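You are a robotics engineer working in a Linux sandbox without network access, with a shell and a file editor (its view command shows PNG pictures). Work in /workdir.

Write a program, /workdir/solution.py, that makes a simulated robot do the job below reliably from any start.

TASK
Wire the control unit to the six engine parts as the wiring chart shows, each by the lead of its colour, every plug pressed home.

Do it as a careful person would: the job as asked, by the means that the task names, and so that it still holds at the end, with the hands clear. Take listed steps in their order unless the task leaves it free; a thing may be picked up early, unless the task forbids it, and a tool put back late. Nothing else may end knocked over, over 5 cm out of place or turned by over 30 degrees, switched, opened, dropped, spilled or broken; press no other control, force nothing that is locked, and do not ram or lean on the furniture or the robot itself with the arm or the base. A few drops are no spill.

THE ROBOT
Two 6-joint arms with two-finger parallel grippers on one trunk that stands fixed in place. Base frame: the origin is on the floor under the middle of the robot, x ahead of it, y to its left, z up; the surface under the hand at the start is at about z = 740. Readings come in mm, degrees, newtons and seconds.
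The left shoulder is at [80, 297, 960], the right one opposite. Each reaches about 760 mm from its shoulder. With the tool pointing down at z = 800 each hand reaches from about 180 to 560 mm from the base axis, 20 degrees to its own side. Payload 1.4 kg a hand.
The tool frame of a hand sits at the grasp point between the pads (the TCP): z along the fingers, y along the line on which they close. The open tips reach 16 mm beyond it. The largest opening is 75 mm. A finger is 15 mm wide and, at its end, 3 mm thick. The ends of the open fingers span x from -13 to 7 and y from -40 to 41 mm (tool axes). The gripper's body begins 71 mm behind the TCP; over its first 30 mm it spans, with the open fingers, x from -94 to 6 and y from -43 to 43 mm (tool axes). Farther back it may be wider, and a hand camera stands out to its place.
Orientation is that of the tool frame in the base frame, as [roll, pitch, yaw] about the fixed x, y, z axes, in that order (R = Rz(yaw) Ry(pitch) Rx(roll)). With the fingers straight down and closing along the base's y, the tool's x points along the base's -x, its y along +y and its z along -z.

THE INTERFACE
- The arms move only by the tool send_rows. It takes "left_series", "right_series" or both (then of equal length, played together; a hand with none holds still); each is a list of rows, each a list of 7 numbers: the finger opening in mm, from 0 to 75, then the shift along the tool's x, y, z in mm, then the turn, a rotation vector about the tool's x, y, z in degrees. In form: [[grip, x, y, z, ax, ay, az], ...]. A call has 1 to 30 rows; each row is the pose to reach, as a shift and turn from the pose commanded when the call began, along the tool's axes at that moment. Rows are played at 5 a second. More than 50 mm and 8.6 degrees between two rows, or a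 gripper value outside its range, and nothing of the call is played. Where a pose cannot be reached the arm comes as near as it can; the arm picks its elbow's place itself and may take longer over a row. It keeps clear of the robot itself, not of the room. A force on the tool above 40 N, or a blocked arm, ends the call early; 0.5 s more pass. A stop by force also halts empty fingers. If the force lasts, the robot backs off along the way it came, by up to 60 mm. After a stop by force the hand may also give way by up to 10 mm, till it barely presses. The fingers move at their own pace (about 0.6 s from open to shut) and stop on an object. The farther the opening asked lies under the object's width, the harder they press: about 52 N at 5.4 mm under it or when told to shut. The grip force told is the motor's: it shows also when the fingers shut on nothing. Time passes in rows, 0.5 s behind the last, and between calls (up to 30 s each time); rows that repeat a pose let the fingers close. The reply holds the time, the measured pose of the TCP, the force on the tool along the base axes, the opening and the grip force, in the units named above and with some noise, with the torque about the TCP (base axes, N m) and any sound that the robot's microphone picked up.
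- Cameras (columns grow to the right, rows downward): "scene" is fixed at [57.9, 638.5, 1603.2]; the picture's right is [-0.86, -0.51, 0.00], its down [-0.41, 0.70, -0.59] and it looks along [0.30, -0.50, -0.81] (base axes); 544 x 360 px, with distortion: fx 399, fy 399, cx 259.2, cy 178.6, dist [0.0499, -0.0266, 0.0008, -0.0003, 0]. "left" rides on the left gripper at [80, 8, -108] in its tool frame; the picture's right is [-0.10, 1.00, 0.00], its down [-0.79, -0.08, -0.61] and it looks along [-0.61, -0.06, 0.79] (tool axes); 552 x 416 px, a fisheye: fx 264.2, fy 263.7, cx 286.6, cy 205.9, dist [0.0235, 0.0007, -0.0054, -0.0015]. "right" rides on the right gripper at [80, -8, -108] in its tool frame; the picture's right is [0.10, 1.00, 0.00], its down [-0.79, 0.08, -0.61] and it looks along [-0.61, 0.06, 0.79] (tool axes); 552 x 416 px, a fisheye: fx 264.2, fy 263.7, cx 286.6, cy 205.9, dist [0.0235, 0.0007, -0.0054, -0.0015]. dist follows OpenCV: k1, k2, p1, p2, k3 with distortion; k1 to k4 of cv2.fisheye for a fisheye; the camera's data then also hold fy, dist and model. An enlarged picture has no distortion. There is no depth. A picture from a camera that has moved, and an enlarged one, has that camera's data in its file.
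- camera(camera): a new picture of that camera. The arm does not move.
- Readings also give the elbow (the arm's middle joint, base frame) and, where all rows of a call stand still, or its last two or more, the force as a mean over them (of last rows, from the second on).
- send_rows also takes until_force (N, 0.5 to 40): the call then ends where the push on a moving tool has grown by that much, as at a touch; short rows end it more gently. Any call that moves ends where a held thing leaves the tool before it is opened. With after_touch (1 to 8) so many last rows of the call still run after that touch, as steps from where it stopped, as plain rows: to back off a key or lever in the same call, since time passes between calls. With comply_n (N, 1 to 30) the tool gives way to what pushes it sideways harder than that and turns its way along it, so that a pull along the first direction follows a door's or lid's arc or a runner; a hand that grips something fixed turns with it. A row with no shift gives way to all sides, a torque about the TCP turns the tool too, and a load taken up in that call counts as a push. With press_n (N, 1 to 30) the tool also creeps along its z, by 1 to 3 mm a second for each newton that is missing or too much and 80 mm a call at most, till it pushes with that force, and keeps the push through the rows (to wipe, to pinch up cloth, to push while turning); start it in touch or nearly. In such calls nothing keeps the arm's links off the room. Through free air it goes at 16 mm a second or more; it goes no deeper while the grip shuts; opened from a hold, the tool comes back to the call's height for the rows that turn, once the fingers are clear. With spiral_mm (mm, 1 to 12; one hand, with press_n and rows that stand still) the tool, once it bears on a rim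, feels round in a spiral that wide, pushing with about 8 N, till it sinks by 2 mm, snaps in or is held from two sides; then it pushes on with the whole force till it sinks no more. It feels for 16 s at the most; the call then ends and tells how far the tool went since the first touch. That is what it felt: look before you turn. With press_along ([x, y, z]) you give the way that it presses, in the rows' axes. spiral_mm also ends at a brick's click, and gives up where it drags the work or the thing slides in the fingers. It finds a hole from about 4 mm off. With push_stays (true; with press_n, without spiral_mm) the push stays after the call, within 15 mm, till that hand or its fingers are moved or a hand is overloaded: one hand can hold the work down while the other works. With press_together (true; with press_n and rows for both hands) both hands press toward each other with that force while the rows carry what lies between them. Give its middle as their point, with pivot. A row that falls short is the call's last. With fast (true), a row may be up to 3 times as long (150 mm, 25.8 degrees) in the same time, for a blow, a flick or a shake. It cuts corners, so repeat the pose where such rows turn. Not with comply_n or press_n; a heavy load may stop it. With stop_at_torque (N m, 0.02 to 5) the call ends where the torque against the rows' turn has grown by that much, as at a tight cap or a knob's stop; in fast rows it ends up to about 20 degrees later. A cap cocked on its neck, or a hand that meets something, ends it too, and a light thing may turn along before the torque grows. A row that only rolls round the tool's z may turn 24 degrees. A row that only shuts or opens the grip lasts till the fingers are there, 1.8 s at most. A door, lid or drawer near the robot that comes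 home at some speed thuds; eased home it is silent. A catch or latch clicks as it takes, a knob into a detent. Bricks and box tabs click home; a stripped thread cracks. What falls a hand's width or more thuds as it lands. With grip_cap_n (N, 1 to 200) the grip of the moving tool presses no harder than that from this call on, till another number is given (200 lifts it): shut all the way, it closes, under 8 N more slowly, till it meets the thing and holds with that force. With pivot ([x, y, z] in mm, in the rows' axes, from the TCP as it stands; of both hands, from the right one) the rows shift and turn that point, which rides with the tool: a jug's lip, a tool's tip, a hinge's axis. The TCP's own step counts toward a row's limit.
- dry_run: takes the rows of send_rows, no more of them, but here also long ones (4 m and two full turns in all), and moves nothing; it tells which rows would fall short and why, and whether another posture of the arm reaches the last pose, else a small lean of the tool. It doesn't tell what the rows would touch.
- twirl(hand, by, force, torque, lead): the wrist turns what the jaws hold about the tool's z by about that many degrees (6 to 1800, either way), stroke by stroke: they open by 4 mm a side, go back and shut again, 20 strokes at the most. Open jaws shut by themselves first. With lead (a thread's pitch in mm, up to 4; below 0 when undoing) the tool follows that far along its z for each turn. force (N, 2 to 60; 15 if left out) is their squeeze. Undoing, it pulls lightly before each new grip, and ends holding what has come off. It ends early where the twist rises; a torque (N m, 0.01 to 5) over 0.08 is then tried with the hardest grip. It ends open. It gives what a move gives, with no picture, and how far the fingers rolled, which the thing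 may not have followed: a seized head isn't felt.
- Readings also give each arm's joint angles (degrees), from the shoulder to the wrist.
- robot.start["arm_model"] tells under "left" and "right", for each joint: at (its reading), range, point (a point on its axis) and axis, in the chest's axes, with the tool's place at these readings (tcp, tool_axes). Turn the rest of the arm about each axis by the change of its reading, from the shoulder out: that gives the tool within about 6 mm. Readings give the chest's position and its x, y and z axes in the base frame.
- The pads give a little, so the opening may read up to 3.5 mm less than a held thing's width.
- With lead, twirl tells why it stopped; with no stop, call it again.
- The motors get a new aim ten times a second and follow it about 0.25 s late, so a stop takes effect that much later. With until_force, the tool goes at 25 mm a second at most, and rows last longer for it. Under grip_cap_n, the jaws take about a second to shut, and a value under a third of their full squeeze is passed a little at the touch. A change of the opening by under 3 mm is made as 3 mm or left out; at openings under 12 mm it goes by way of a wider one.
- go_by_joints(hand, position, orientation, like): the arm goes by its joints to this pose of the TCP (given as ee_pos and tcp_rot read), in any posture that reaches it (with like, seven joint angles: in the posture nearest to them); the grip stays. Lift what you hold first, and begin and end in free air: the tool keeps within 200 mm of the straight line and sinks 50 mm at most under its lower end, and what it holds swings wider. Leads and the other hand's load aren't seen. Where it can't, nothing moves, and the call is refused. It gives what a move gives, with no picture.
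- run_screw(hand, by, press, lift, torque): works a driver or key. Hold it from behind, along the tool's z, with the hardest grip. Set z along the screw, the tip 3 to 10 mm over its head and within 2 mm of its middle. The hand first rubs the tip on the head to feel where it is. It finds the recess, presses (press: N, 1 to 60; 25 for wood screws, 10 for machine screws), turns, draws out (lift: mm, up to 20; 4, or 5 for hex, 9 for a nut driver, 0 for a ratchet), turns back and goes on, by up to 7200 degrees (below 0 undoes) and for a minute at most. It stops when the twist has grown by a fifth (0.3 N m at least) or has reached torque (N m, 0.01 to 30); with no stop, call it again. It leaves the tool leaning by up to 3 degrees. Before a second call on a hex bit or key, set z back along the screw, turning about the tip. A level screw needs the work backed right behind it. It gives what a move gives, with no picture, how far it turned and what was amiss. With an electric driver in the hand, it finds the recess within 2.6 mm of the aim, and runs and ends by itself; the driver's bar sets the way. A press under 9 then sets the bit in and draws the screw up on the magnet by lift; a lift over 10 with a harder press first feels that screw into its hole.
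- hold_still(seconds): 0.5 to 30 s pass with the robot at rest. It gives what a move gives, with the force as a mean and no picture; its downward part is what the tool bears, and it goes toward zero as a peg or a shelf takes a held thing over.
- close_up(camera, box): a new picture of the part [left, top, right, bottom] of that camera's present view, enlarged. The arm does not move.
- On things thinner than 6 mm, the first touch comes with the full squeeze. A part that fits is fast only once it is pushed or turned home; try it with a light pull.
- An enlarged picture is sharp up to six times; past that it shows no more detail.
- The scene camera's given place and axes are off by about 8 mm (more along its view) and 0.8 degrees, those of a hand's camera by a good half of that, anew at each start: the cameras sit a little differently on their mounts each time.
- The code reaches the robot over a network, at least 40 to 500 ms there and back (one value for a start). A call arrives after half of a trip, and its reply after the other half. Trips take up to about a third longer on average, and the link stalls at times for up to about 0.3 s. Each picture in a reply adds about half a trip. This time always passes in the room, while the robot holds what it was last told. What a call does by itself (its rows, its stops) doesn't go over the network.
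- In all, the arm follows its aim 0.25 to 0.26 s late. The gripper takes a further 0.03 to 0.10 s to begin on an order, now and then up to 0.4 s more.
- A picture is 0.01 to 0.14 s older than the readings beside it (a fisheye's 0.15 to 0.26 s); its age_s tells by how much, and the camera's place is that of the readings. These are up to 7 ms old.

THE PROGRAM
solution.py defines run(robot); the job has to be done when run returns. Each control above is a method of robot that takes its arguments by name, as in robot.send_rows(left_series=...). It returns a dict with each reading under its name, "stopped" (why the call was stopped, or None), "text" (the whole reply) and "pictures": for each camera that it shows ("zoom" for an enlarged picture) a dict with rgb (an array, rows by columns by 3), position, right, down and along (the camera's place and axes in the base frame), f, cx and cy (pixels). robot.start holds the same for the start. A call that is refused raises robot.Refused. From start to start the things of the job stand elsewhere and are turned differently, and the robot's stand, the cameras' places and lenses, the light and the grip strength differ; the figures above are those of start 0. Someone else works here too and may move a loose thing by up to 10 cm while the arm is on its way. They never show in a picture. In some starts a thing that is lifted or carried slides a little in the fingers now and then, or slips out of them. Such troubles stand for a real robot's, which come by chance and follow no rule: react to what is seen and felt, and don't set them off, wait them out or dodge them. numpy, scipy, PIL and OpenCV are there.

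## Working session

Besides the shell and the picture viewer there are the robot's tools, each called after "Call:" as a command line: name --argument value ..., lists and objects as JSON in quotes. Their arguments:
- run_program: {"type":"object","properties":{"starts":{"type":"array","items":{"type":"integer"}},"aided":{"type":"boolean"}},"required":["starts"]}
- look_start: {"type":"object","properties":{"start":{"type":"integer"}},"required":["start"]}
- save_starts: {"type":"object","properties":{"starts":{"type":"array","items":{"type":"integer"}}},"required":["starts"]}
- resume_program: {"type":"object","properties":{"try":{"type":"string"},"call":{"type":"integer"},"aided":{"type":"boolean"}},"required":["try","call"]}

Start 0 reads:
time_s: 0.0
left_ee_pos: [305.6, 248.5, 998.6]
left_tcp_rot: [-179.5, 0.0, 179.9]
left_force: [-0.8, 1.0, -0.5]
left_ft_torque: [0.02, -0.04, 0.01]
left_width: 75.0
left_gripper_force: 0.0
left_joint angles: [9.8, 4.7, 0.0, 95.5, 79.7, 89.5, 9.7]
left_elbow: [101.1, 293.0, 1223.0]
right_ee_pos: [265.3, -60.0, 999.4]
right_tcp_rot: [179.4, -0.2, -179.8]
right_force: [-0.3, 0.7, -0.6]
right_ft_torque: [0.02, -0.01, 0.0]
right_width: 75.0
right_gripper_force: 0.1
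right_joint angles: [43.7, 16.3, 0.0, 81.5, 81.9, 89.4, 43.5]
right_elbow: [128.1, -235.0, 1212.9]
chest position: [-0.1, -0.1, 959.7]
chest axes: [[1.0, 0.0, 0.0], [0.0, 1.0, 0.0], [0.0, 0.0, 1.0]]
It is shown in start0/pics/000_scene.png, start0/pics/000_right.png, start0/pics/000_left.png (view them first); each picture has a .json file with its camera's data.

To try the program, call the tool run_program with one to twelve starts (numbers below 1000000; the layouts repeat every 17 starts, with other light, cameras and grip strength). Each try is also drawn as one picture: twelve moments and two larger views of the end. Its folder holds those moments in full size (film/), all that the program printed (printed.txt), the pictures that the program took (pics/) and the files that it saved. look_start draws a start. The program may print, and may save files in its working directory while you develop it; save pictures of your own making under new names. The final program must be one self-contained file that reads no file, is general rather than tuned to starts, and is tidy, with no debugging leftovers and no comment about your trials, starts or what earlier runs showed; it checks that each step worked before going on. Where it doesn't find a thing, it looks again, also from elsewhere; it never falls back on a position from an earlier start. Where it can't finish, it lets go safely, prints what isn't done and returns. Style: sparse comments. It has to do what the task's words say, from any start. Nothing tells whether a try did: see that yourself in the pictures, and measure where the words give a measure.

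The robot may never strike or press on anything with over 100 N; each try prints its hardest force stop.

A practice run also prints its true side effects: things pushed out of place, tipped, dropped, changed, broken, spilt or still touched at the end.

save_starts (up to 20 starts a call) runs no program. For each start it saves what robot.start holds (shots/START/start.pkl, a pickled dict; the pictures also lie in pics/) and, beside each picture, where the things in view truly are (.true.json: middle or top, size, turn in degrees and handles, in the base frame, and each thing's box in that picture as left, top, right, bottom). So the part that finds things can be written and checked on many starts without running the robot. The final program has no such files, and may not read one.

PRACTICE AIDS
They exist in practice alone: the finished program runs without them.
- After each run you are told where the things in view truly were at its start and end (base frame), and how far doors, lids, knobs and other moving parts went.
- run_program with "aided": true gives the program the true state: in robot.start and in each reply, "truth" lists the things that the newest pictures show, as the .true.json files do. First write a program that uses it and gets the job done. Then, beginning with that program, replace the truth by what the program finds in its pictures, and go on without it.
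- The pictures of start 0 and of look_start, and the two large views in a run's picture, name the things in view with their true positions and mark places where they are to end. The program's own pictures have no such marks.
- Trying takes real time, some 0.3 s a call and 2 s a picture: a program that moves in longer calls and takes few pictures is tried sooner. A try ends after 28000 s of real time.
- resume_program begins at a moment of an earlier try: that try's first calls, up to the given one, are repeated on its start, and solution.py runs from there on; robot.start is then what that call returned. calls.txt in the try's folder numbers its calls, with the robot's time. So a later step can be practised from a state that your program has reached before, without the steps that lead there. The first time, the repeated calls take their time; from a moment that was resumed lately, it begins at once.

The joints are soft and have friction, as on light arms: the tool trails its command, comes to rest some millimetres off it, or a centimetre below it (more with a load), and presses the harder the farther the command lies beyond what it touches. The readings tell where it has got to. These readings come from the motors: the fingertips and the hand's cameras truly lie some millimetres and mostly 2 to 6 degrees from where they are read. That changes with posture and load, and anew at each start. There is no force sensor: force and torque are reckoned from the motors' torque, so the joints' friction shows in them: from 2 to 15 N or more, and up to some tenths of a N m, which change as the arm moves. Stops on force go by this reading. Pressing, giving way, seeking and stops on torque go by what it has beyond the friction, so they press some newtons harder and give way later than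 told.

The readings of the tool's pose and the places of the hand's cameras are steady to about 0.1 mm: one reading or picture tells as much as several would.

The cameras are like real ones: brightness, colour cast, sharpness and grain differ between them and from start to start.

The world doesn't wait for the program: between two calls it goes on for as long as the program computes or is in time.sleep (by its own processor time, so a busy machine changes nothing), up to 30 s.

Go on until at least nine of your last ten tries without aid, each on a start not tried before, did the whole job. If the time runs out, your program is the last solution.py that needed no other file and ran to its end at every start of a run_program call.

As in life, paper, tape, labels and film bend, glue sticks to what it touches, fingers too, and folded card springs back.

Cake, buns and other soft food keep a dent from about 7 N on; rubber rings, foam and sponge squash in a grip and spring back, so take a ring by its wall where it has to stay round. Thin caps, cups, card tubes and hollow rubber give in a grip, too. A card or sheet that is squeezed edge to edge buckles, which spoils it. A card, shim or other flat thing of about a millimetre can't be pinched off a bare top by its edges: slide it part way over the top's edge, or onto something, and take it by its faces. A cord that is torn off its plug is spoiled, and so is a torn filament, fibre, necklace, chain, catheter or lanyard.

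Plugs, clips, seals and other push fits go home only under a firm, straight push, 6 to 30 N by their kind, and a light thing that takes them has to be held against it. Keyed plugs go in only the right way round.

```bash
cd /workdir; ls -laR . | head -50; cat start0/pics/*.json; nproc; free -g
```

```text
.:
total 16
drwxr-xr-x  4 agent agent 4096 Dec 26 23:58 .
drwxr-xr-x 22 root  root  4096 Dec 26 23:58 ..
drwxr-xr-x  2 agent agent 4096 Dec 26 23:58 pics
drwxr-xr-x  3 agent agent 4096 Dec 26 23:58 start0

./pics:
total 8
drwxr-xr-x 2 agent agent 4096 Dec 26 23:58 .
drwxr-xr-x 4 agent agent 4096 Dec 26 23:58 ..

./start0:
total 12
drwxr-xr-x 3 agent agent 4096 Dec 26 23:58 .
drwxr-xr-x 4 agent agent 4096 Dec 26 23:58 ..
drwxr-xr-x 2 agent agent 4096 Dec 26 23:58 pics

./start0/pics:
total 988
drwxr-xr-x 2 agent agent   4096 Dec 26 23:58 .
drwxr-xr-x 3 agent agent   4096 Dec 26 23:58 ..
-rw-r--r-- 1 agent agent    273 Jan  1  1970 000_left.json
-rw-r--r-- 1 agent agent 322545 Jan  1  1970 000_left.png
-rw-r--r-- 1 agent agent    272 Jan  1  1970 000_right.json
-rw-r--r-- 1 agent agent 345553 Jan  1  1970 000_right.png
-rw-r--r-- 1 agent agent    269 Jan  1  1970 000_scene.json
-rw-r--r-- 1 agent agent 316958 Jan  1  1970 000_scene.png
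{"position": [225.2, 258.6, 1107.1], "right": [0.0984, 0.9951, -0.0088], "down": [0.786, -0.0722, 0.614], "along": [0.6104, -0.0674, -0.7893], "f": 264.2, "cx": 286.6, "cy": 205.9, "fy": 263.7, "dist": [0.0235, 0.0007, -0.0054, -0.0015], "model": "fisheye", "age_s": 0.214}{"position": [186.2, -69.0, 1107.3], "right": [-0.1006, 0.9949, 0.0101], "down": [0.7883, 0.0735, 0.6109], "along": [0.607, 0.0695, -0.7916], "f": 264.2, "cx": 286.6, "cy": 205.9, "fy": 263.7, "dist": [0.0235, 0.0007, -0.0054, -0.0015], "model": "fisheye", "age_s": 0.225}{"position": [57.9, 638.5, 1603.2], "right": [-0.8592, -0.5116, 0.0], "down": [-0.4144, 0.696, -0.5864], "along": [0.3, -0.5038, -0.81], "f": 399.0, "cx": 259.2, "cy": 178.6, "fy": 399.0, "dist": [0.0499, -0.0266, 0.0008, -0.0003, 0], "model": "radial", "age_s": 0.101}2
               total        used        free      shared  buff/cache   available
Mem:               3           0           3           0           0           3
Swap:              0           0           0
```

View /workdir/start0/pics/000_scene.png

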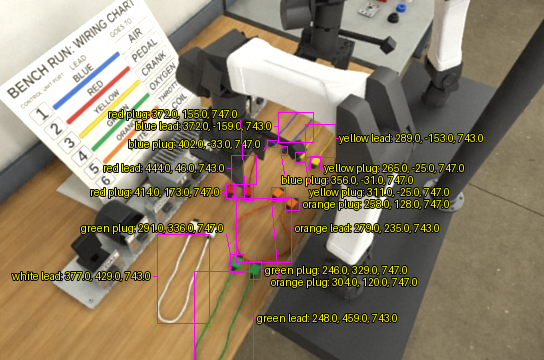

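View /workdir/start0/pics/000_right.png

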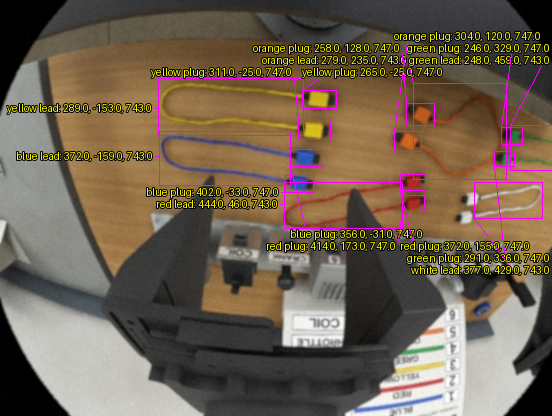

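View /workdir/start0/pics/000_left.png

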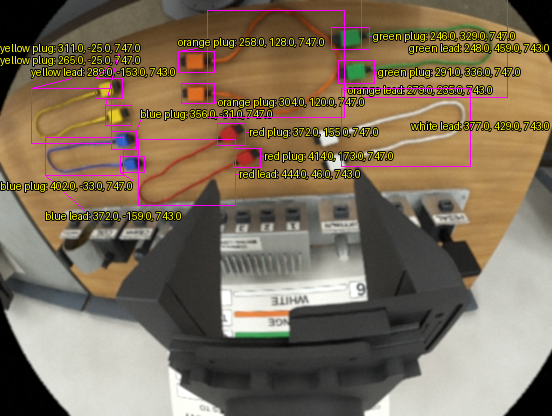

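Call:
save_starts --starts '[0,1,2,3,4,5,6,7,8,9,10,11,12,13,14,15,16]'

```text
shots/0: start.pkl, pics/000_scene.true.json, pics/000_right.true.json, pics/000_left.true.json
shots/1: start.pkl, pics/000_scene.true.json, pics/000_right.true.json, pics/000_left.true.json
shots/2: start.pkl, pics/000_scene.true.json, pics/000_right.true.json, pics/000_left.true.json
shots/3: start.pkl, pics/000_scene.true.json, pics/000_right.true.json, pics/000_left.true.json
shots/4: start.pkl, pics/000_scene.true.json, pics/000_right.true.json, pics/000_left.true.json
shots/5: start.pkl, pics/000_scene.true.json, pics/000_right.true.json, pics/000_left.true.json
shots/6: start.pkl, pics/000_scene.true.json, pics/000_right.true.json, pics/000_left.true.json
shots/7: start.pkl, pics/000_scene.true.json, pics/000_right.true.json, pics/000_left.true.json
shots/8: start.pkl, pics/000_scene.true.json, pics/000_right.true.json, pics/000_left.true.json
shots/9: start.pkl, pics/000_scene.true.json, pics/000_right.true.json, pics/000_left.true.json
shots/10: start.pkl, pics/000_scene.true.json, pics/000_right.true.json, pics/000_left.true.json
shots/11: start.pkl, pics/000_scene.true.json, pics/000_right.true.json, pics/000_left.true.json
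shots/12: start.pkl, pics/000_scene.true.json, pics/000_right.true.json, pics/000_left.true.json
shots/13: start.pkl, pics/000_scene.true.json, pics/000_right.true.json, pics/000_left.true.json
shots/14: start.pkl, pics/000_scene.true.json, pics/000_right.true.json, pics/000_left.true.json
shots/15: start.pkl, pics/000_scene.true.json, pics/000_right.true.json, pics/000_left.true.json
shots/16: start.pkl, pics/000_scene.true.json, pics/000_right.true.json, pics/000_left.true.json
```

Call:
look_start --start 1

```text
time_s: 0.0
left_ee_pos: [307.4, 248.5, 998.5]
left_tcp_rot: [-180.0, 0.2, -180.0]
left_force: [-1.1, -0.5, 0.2]
left_ft_torque: [-0.02, 0.01, 0.02]
left_width: 75.0
left_gripper_force: 0.0
left_joint angles: [10.0, 5.0, 0.0, 95.1, 79.7, 90.0, 10.0]
left_elbow: [103.0, 291.9, 1223.0]
right_ee_pos: [269.9, -45.7, 998.6]
right_tcp_rot: [-179.8, 0.3, -179.7]
right_force: [-0.3, -0.3, -1.0]
right_ft_torque: [-0.02, 0.02, 0.01]
right_width: 75.0
right_gripper_force: 0.0
right_joint angles: [45.2, 19.6, 0.0, 77.2, 83.1, 90.4, 45.0]
right_elbow: [137.1, -223.0, 1209.0]
chest position: [0.1, 0.1, 960.0]
chest axes: [[1.0, 0.0, 0.0], [0.0, 1.0, 0.0], [0.0, 0.0, 1.0]]
pictures: runs/002_start1/pics/000_scene.png, runs/002_start1/pics/000_right.png, runs/002_start1/pics/000_left.png
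```

```bash
cd /workdir; ls shots/0 shots/0/pics; cat shots/0/pics/000_scene.true.json; echo; cat shots/0/pics/000_left.true.json; python3 -c "
import pickle
d=pickle.load(open('shots/0/start.pkl','rb'))
for k,v in d.items():
    if k=='pictures':
        for c,p in v.items(): print(c,{a:(b if a!='rgb' else b.shape) for a,b in p.items()})
    else: print(k,repr(v))
"; python3 -c "
import cv2,scipy,numpy,PIL,sys;print(cv2.__version__,scipy.__version__,numpy.__version__,PIL.__version__,sys.version)"; pip list 2>/dev/null
```

```text
shots/0:
pics
start.pkl

shots/0/pics:
000_left.json
000_left.png
000_left.true.json
000_right.json
000_right.png
000_right.true.json
000_scene.json
000_scene.png
000_scene.true.json
{"time_s": 0.0, "things": [{"name": "blue lead", "centre": [372.0, -159.0, 743.0], "corners": [[355.0, -51.0, 747.0], [350.0, -252.0, 742.0], [384.0, -250.0, 742.0], [401.0, -53.0, 747.0]], "top_z": 747.0, "box": [278, 112, 313, 142]}, {"name": "blue plug", "centre": [356.0, -31.0, 747.0], "size": [20.0, 14.0, 44.0], "yaw": -3.0, "tilt": 90, "foot_top_z": [740.0, 754.0], "box": [281, 146, 287, 155]}, {"name": "blue plug", "centre": [402.0, -33.0, 747.0], "size": [20.0, 14.0, 44.0], "yaw": -3.0, "tilt": 90, "foot_top_z": [740.0, 754.0], "box": [267, 140, 277, 147]}, {"name": "red lead", "centre": [444.0, 46.0, 743.0], "corners": [[422.0, 155.0, 747.0], [380.0, 137.0, 747.0], [464.0, -46.0, 742.0], [493.0, -35.0, 742.0]], "top_z": 747.0, "box": [231, 155, 256, 184]}, {"name": "red plug", "centre": [372.0, 155.0, 747.0], "size": [20.0, 14.0, 44.0], "yaw": 23.0, "tilt": 90, "foot_top_z": [740.0, 754.0], "box": [244, 184, 253, 200]}, {"name": "red plug", "centre": [414.0, 173.0, 747.0], "size": [20.0, 14.0, 44.0], "yaw": 23.0, "tilt": 90, "foot_top_z": [740.0, 754.0],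 "box": [226, 183, 234, 198]}, {"name": "yellow lead", "centre": [289.0, -153.0, 743.0], "corners": [[311.0, -45.0, 747.0], [265.0, -45.0, 747.0], [271.0, -239.0, 742.0], [306.0, -245.0, 742.0]], "top_z": 747.0, "box": [305, 124, 335, 157]}, {"name": "yellow plug", "centre": [265.0, -25.0, 747.0], "size": [20.0, 14.0, 44.0], "yaw": 0.0, "tilt": 90, "foot_top_z": [740.0, 754.0], "box": [310, 156, 320, 169]}, {"name": "yellow plug", "centre": [311.0, -25.0, 747.0], "size": [20.0, 14.0, 44.0], "yaw": 0.0, "tilt": 90, "foot_top_z": [740.0, 754.0], "box": [295, 152, 305, 162]}, {"name": "green lead", "centre": [248.0, 459.0, 743.0], "corners": [[249.0, 550.0, 742.0], [214.0, 542.0, 742.0], [243.0, 349.0, 747.0], [288.0, 356.0, 747.0]], "top_z": 747.0, "box": [194, 271, 253, 366]}, {"name": "green plug", "centre": [246.0, 329.0, 747.0], "size": [20.0, 14.0, 44.0], "yaw": -171.0, "tilt": 90, "foot_top_z": [740.0, 754.0], "box": [249, 261, 261, 279]}, {"name": "green plug", "centre": [291.0, 336.0, 747.0], "size": [20.0, 14.0, 44.0], "yaw": -171.0, "tilt": 90, "foot_top_z": [740.0, 754.0], "box": [230, 254, 243, 272]}, {"name": "orange lead", "centre": [279.0, 235.0, 743.0], "corners": [[284.0, 314.0, 742.0], [205.0, 240.0, 742.0], [307.0, 140.0, 747.0], [347.0, 225.0, 742.0]], "top_z": 747.0, "box": [236, 198, 291, 262]}, {"name": "orange plug", "centre": [258.0, 128.0, 747.0], "size": [20.0, 14.0, 44.0], "yaw": 170.0, "tilt": 90, "foot_top_z": [740.0, 754.0], "box": [285, 197, 299, 210]}, {"name": "orange plug", "centre": [304.0, 120.0, 747.0], "size": [20.0, 14.0, 44.0], "yaw": 170.0, "tilt": 90, "foot_top_z": [740.0, 754.0], "box": [271, 187, 285, 200]}, {"name": "white lead", "centre": [377.0, 429.0, 743.0], "corners": [[368.0, 520.0, 742.0], [334.0, 509.0, 742.0], [382.0,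 319.0, 747.0], [427.0, 330.0, 747.0]], "top_z": 747.0, "box": [157, 234, 209, 323]}]}
{"time_s": 0.0, "things": [{"name": "blue lead", "centre": [372.0, -159.0, 743.0], "corners": [[355.0, -51.0, 747.0], [350.0, -252.0, 742.0], [384.0, -250.0, 742.0], [401.0, -53.0, 747.0]], "top_z": 747.0, "box": [45, 137, 123, 175]}, {"name": "blue plug", "centre": [356.0, -31.0, 747.0], "size": [20.0, 14.0, 44.0], "yaw": -3.0, "tilt": 90, "foot_top_z": [740.0, 754.0], "box": [111, 131, 136, 149]}, {"name": "blue plug", "centre": [402.0, -33.0, 747.0], "size": [20.0, 14.0, 44.0], "yaw": -3.0, "tilt": 90, "foot_top_z": [740.0, 754.0], "box": [120, 156, 144, 172]}, {"name": "red lead", "centre": [444.0, 46.0, 743.0], "corners": [[422.0, 155.0, 747.0], [380.0, 137.0, 747.0], [464.0, -46.0, 742.0], [493.0, -35.0, 742.0]], "top_z": 747.0, "box": [138, 139, 235, 205]}, {"name": "red plug", "centre": [372.0, 155.0, 747.0], "size": [20.0, 14.0, 44.0], "yaw": 23.0, "tilt": 90, "foot_top_z": [740.0, 754.0], "box": [217, 123, 245, 145]}, {"name": "red plug", "centre": [414.0, 173.0, 747.0], "size": [20.0, 14.0, 44.0], "yaw": 23.0, "tilt": 90, "foot_top_z": [740.0, 754.0], "box": [233, 148, 260, 167]}, {"name": "yellow lead", "centre": [289.0, -153.0, 743.0], "corners": [[311.0, -45.0, 747.0], [265.0, -45.0, 747.0], [271.0, -239.0, 742.0], [306.0, -245.0, 742.0]], "top_z": 747.0, "box": [31, 88, 111, 143]}, {"name": "yellow plug", "centre": [265.0, -25.0, 747.0], "size": [20.0, 14.0, 44.0], "yaw": 0.0, "tilt": 90, "foot_top_z": [740.0, 754.0], "box": [95, 78, 122, 98]}, {"name": "yellow plug", "centre": [311.0, -25.0, 747.0], "size": [20.0, 14.0, 44.0], "yaw": 0.0, "tilt": 90, "foot_top_z": [740.0, 754.0], "box": [105, 105, 131, 125]}, {"name": "green lead", "centre": [248.0, 459.0, 743.0], "corners":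 [[249.0, 550.0, 742.0], [214.0, 542.0, 742.0], [243.0, 349.0, 747.0], [288.0, 356.0, 747.0]], "top_z": 747.0, "box": [361, -1, 507, 97]}, {"name": "green plug", "centre": [246.0, 329.0, 747.0], "size": [20.0, 14.0, 44.0], "yaw": -171.0, "tilt": 90, "foot_top_z": [740.0, 754.0], "box": [331, 27, 369, 49]}, {"name": "green plug", "centre": [291.0, 336.0, 747.0], "size": [20.0, 14.0, 44.0], "yaw": -171.0, "tilt": 90, "foot_top_z": [740.0, 754.0], "box": [338, 60, 374, 83]}, {"name": "orange lead", "centre": [279.0, 235.0, 743.0], "corners": [[284.0, 314.0, 742.0], [205.0, 240.0, 742.0], [307.0, 140.0, 747.0], [347.0, 225.0, 742.0]], "top_z": 747.0, "box": [207, 10, 344, 117]}, {"name": "orange plug", "centre": [258.0, 128.0, 747.0], "size": [20.0, 14.0, 44.0], "yaw": 170.0, "tilt": 90, "foot_top_z": [740.0, 754.0], "box": [178, 51, 214, 72]}, {"name": "orange plug", "centre": [304.0, 120.0, 747.0], "size": [20.0, 14.0, 44.0], "yaw": 170.0, "tilt": 90, "foot_top_z": [740.0, 754.0], "box": [181, 83, 214, 103]}, {"name": "white lead", "centre": [377.0, 429.0, 743.0], "corners": [[368.0, 520.0, 742.0], [334.0, 509.0, 742.0], [382.0, 319.0, 747.0], [427.0, 330.0, 747.0]], "top_z": 747.0, "box": [341, 88, 470, 166]}]}stopped None
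text 'time_s: 0.0\nleft_ee_pos: [305.6, 248.5, 998.6]\nleft_tcp_rot: [-179.5, 0.0, 179.9]\nleft_force: [-0.8, 1.0, -0.5]\nleft_ft_torque: [0.02, -0.04, 0.01]\nleft_width: 75.0\nleft_gripper_force: 0.0\nleft_joint angles: [9.8, 4.7, 0.0, 95.5, 79.7, 89.5, 9.7]\nleft_elbow: [101.1, 293.0, 1223.0]\nright_ee_pos: [265.3, -60.0, 999.4]\nright_tcp_rot: [179.4, -0.2, -179.8]\nright_force: [-0.3, 0.7, -0.6]\nright_ft_torque: [0.02, -0.01, 0.0]\nright_width: 75.0\nright_gripper_force: 0.1\nright_joint angles: [43.7, 16.3, 0.0, 81.5, 81.9, 89.4, 43.5]\nright_elbow: [128.1, -235.0, 1212.9]\nchest position: [-0.1, -0.1, 959.7]\nchest axes: [[1.0, 0.0, 0.0], [0.0, 1.0, 0.0], [0.0, 0.0, 1.0]]'
time_s 0.0
left_ee_pos [305.6, 248.5, 998.6]
left_tcp_rot [-179.5, 0.0, 179.9]
left_force [-0.8, 1.0, -0.5]
left_ft_torque [0.02, -0.04, 0.01]
left_width 75.0
left_gripper_force 0.0
left_joint angles [9.8, 4.7, 0.0, 95.5, 79.7, 89.5, 9.7]
left_elbow [101.1, 293.0, 1223.0]
right_ee_pos [265.3, -60.0, 999.4]
right_tcp_rot [179.4, -0.2, -179.8]
right_force [-0.3, 0.7, -0.6]
right_ft_torque [0.02, -0.01, 0.0]
right_width 75.0
right_gripper_force 0.1
right_joint angles [43.7, 16.3, 0.0, 81.5, 81.9, 89.4, 43.5]
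right_elbow [128.1, -235.0, 1212.9]
chest position [-0.1, -0.1, 959.7]
chest axes [[1.0, 0.0, 0.0], [0.0, 1.0, 0.0], [0.0, 0.0, 1.0]]
scene {'position': array([  57.9,  638.5, 1603.2]), 'right': array([-0.8592, -0.5116,  0.    ]), 'down': array([-0.4144,  0.696 , -0.5864]), 'along': array([ 0.3   , -0.5038, -0.81  ]), 'f': 399.0, 'cx': 259.2, 'cy': 178.6, 'fy': 399.0, 'dist': array([ 0.0499, -0.0266,  0.0008, -0.0003,  0.    ]), 'model': 'radial', 'age_s': 0.101, 'rgb': (360, 544, 3)}
right {'position': array([ 186.2,  -69. , 1107.3]), 'right': array([-0.1006,  0.9949,  0.0101]), 'down': array([0.7883, 0.0735, 0.6109]), 'along': array([ 0.607 ,  0.0695, -0.7916]), 'f': 264.2, 'cx': 286.6, 'cy': 205.9, 'fy': 263.7, 'dist': array([ 0.0235,  0.0007, -0.0054, -0.0015]), 'model': 'fisheye', 'age_s': 0.225, 'rgb': (416, 552, 3)}
left {'position': array([ 225.2,  258.6, 1107.1]), 'right': array([ 0.0984,  0.9951, -0.0088]), 'down': array([ 0.786 , -0.0722,  0.614 ]), 'along': array([ 0.6104, -0.0674, -0.7893]), 'f': 264.2, 'cx': 286.6, 'cy': 205.9, 'fy': 263.7, 'dist': array([ 0.0235,  0.0007, -0.0054, -0.0015]), 'model': 'fisheye', 'age_s': 0.214, 'rgb': (416, 552, 3)}
arm_model {'left': {'at': [9.79, 4.71, 0.0, 95.45, 79.71, 89.51, 9.74], 'range': [[-148.0, 173.0], [-88.0, 118.0], [0.0, 0.0], [2.0, 175.0], [-88.0, 88.0], [2.0, 178.0], [-118.0, 118.0]], 'point': [[60.0, 300.0, -40.9], [79.7, 296.6, 0.0], [79.7, 296.6, 0.0], [101.1, 292.9, 263.1], [349.2, 250.1, 278.9], [388.2, 243.3, 205.0], [349.3, 249.7, 169.6]], 'axis': [[0.0, 0.0, -1.0], [0.1701, 0.9854, 0.0], [0.0, 0.0, 0.0], [0.1701, 0.9854, 0.0], [0.1701, 0.9854, 0.0], [0.9854, -0.1701, 0.0022], [-0.0007, 0.0088, 1.0]], 'slides': [False, False, False, False, False, False, False], 'tcp': [305.4, 248.6, 38.6], 'tool_axes':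 [[-1.0, 0.001, -0.0007], [0.001, 1.0, -0.0088], [0.0007, -0.0088, -1.0]]}, 'right': {'at': [43.68, 16.32, 0.0, 81.48, 81.93, 89.44, 43.5], 'range': [[-148.0, 173.0], [-88.0, 118.0], [0.0, 0.0], [2.0, 175.0], [-88.0, 88.0], [2.0, 178.0], [-118.0, 118.0]], 'point': [[60.0, -300.0, -40.9], [74.4, -286.2, 0.0], [74.4, -286.2, 0.0], [128.1, -234.9, 253.4], [309.6, -61.7, 279.6], [338.4, -34.2, 205.8], [309.7, -61.1, 170.3]], 'axis': [[0.0, 0.0, 1.0], [-0.6906, 0.7233, 0.0], [0.0, 0.0, 0.0], [-0.6906, 0.7233, 0.0], [-0.6906, 0.7233, 0.0], [-0.7233, -0.6906, -0.0048], [-0.0032, 0.0103, -0.9999]], 'slides': [False, False, False, False, False, False, False], 'tcp': [265.3, -59.9, 39.4], 'tool_axes': [[-1.0, -0.0031, 0.0032], [-0.0031, 0.9999, 0.0103], [-0.0032, 0.0103, -0.9999]]}}
4.12.0 1.16.1 2.3.5 12.3.0 3.13.15 (main, Aug  5 2026, 12:25:43) [GCC 15.3.0]
```

View /workdir/runs/002_start1/pics/000_scene.png

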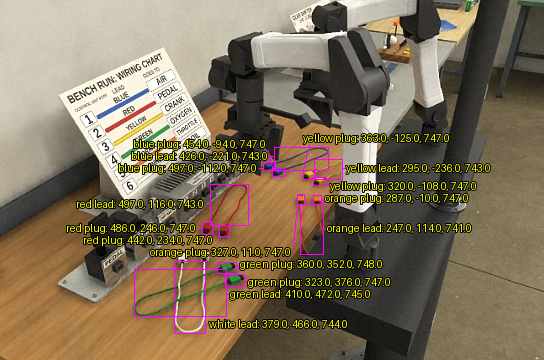

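```bash
cd /workdir; mkdir -p v; cat > sheet.py <<'E'
import pickle,cv2,numpy as np,sys
def load(s): return pickle.load(open(f'shots/{s}/start.pkl','rb'))
for cam in ['scene','left','right']:
  for k,grp in enumerate([range(0,6),range(6,12),range(12,17)]):
    ims=[]
    for s in grp:
        p=load(s)['pictures'][cam]; im=cv2.cvtColor(p['rgb'],cv2.COLOR_RGB2BGR).copy()
        im=cv2.resize(im,None,fx=1.3,fy=1.3,interpolation=cv2.INTER_CUBIC)
        cv2.putText(im,str(s),(5,25),0,0.8,(0,255,255),2); ims.append(im)
    while len(ims)<6: ims.append(ims[0]*0)
    cv2.imwrite(f'v/{cam}{k}.png',np.vstack([np.hstack(ims[i:i+2]) for i in (0,2,4)]))
for s in range(17):
    d=load(s); p=d['pictures']['scene']; print(s,p['position'],p['along'],p['f'],p['rgb'].shape,d['left_ee_pos'],d['right_ee_pos'],d['chest position'], d['pictures']['left']['f'],d['pictures']['left']['cx'],d['pictures']['left']['cy'],d['pictures']['left']['rgb'].shape)
E
python3 sheet.py
```

```text
0 [  57.9  638.5 1603.2] [ 0.3    -0.5038 -0.81  ] 399.0 (360, 544, 3) [305.6, 248.5, 998.6] [265.3, -60.0, 999.4] [-0.1, -0.1, 959.7] 264.2 286.6 205.9 (416, 552, 3)
1 [-135.7 1073.  1548.4] [ 0.4153 -0.7335 -0.538 ] 493.4 (360, 544, 3) [307.4, 248.5, 998.5] [269.9, -45.7, 998.6] [0.1, 0.1, 960.0] 264.2 286.6 205.9 (416, 552, 3)
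2 [ -80.7  774.  1363.2] [ 0.4739 -0.6594 -0.5836] 484.8 (360, 544, 3) [306.6, 251.7, 998.7] [264.5, -62.8, 999.5] [0.1, -0.1, 960.0] 264.2 286.6 205.9 (416, 552, 3)
3 [ 152.4  397.4 1733.5] [ 0.2588 -0.3029 -0.9172] 360.7 (360, 544, 3) [283.6, 176.8, 999.2] [271.0, -26.0, 998.9] [0.1, -0.1, 960.1] 264.2 286.6 205.9 (416, 552, 3)
4 [ 186.1 1083.9 1612.6] [ 0.2192 -0.7499 -0.6242] 493.4 (360, 544, 3) [253.3, 107.1, 1023.6] [263.3, -76.8, 998.8] [0.0, 0.0, 960.1] 264.2 286.6 205.9 (416, 552, 3)
5 [ 170.3  801.8 1352. ] [ 0.1776 -0.8052 -0.5658] 395.7 (360, 544, 3) [306.9, 129.6, 999.3] [244.4, -115.6, 1020.5] [0.0, -0.0, 959.9] 264.2 286.6 205.9 (416, 552, 3)
6 [ 132.   576.9 1519. ] [ 0.3866 -0.5707 -0.7245] 403.0 (360, 544, 3) [268.8, 56.9, 999.6] [287.8, -167.2, 999.0] [0.0, 0.0, 960.1] 264.2 286.6 205.9 (416, 552, 3)
7 [ 280.5  824.7 1422.2] [ 0.1047 -0.7481 -0.6553] 382.7 (360, 544, 3) [314.9, 236.2, 999.1] [268.0, -45.4, 999.7] [0.1, 0.2, 960.1] 264.2 286.6 205.9 (416, 552, 3)
8 [ 222.2 1203.2 1528.2] [ 0.1055 -0.8276 -0.5513] 493.4 (360, 544, 3) [290.5, 266.5, 998.8] [271.5, -27.5, 999.9] [0.1, -0.1, 960.1] 264.2 286.6 205.9 (416, 552, 3)
9 [  34.   989.5 1658.4] [ 0.2586 -0.7168 -0.6476] 493.4 (360, 544, 3) [304.4, 139.0, 999.3] [265.8, -458.6, 996.7] [-0.0, -0.1, 960.0] 264.2 286.6 205.9 (416, 552, 3)
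10 [ 105.3 -471.1 1695.9] [ 0.2675  0.5593 -0.7846] 466.2 (360, 544, 3) [285.7, 175.2, 1031.3] [280.7, -439.9, 996.4] [-0.2, 0.1, 960.1] 264.2 286.6 205.9 (416, 552, 3)
11 [  70.3  800.  1370.4] [ 0.3209 -0.7544 -0.5726] 405.1 (360, 544, 3) [284.5, 175.6, 998.5] [264.2, -68.4, 999.4] [0.1, -0.1, 959.9] 264.2 286.6 205.9 (416, 552, 3)
12 [ 205.   607.6 1580.6] [ 0.2974 -0.5295 -0.7945] 395.7 (360, 544, 3) [253.9, 104.0, 1025.8] [298.3, -148.1, 1029.1] [0.1, 0.1, 960.0] 264.2 286.6 205.9 (416, 552, 3)
13 [ 273.2  919.3 1411.4] [ 0.1575 -0.7532 -0.6386] 386.1 (360, 544, 3) [309.7, 247.2, 998.6] [270.3, -29.9, 999.0] [0.2, 0.0, 960.1] 264.2 286.6 205.9 (416, 552, 3)
14 [  61.5  769.9 1460.1] [ 0.3249 -0.644  -0.6926] 364.5 (360, 544, 3) [294.9, 260.0, 998.7] [268.0, -55.6, 998.8] [-0.0, 0.2, 960.0] 264.2 286.6 205.9 (416, 552, 3)
15 [ 245.9  837.9 1353.1] [ 0.2147 -0.8047 -0.5535] 421.2 (360, 544, 3) [290.3, 165.5, 999.5] [258.1, -90.3, 1023.5] [-0.1, -0.2, 960.0] 264.2 286.6 205.9 (416, 552, 3)
16 [ 118.7  748.9 1522.3] [ 0.2287 -0.6306 -0.7417] 382.6 (360, 544, 3) [301.3, 253.6, 999.0] [273.5, -17.4, 999.4] [0.0, -0.2, 960.0] 264.2 286.6 205.9 (416, 552, 3)
```

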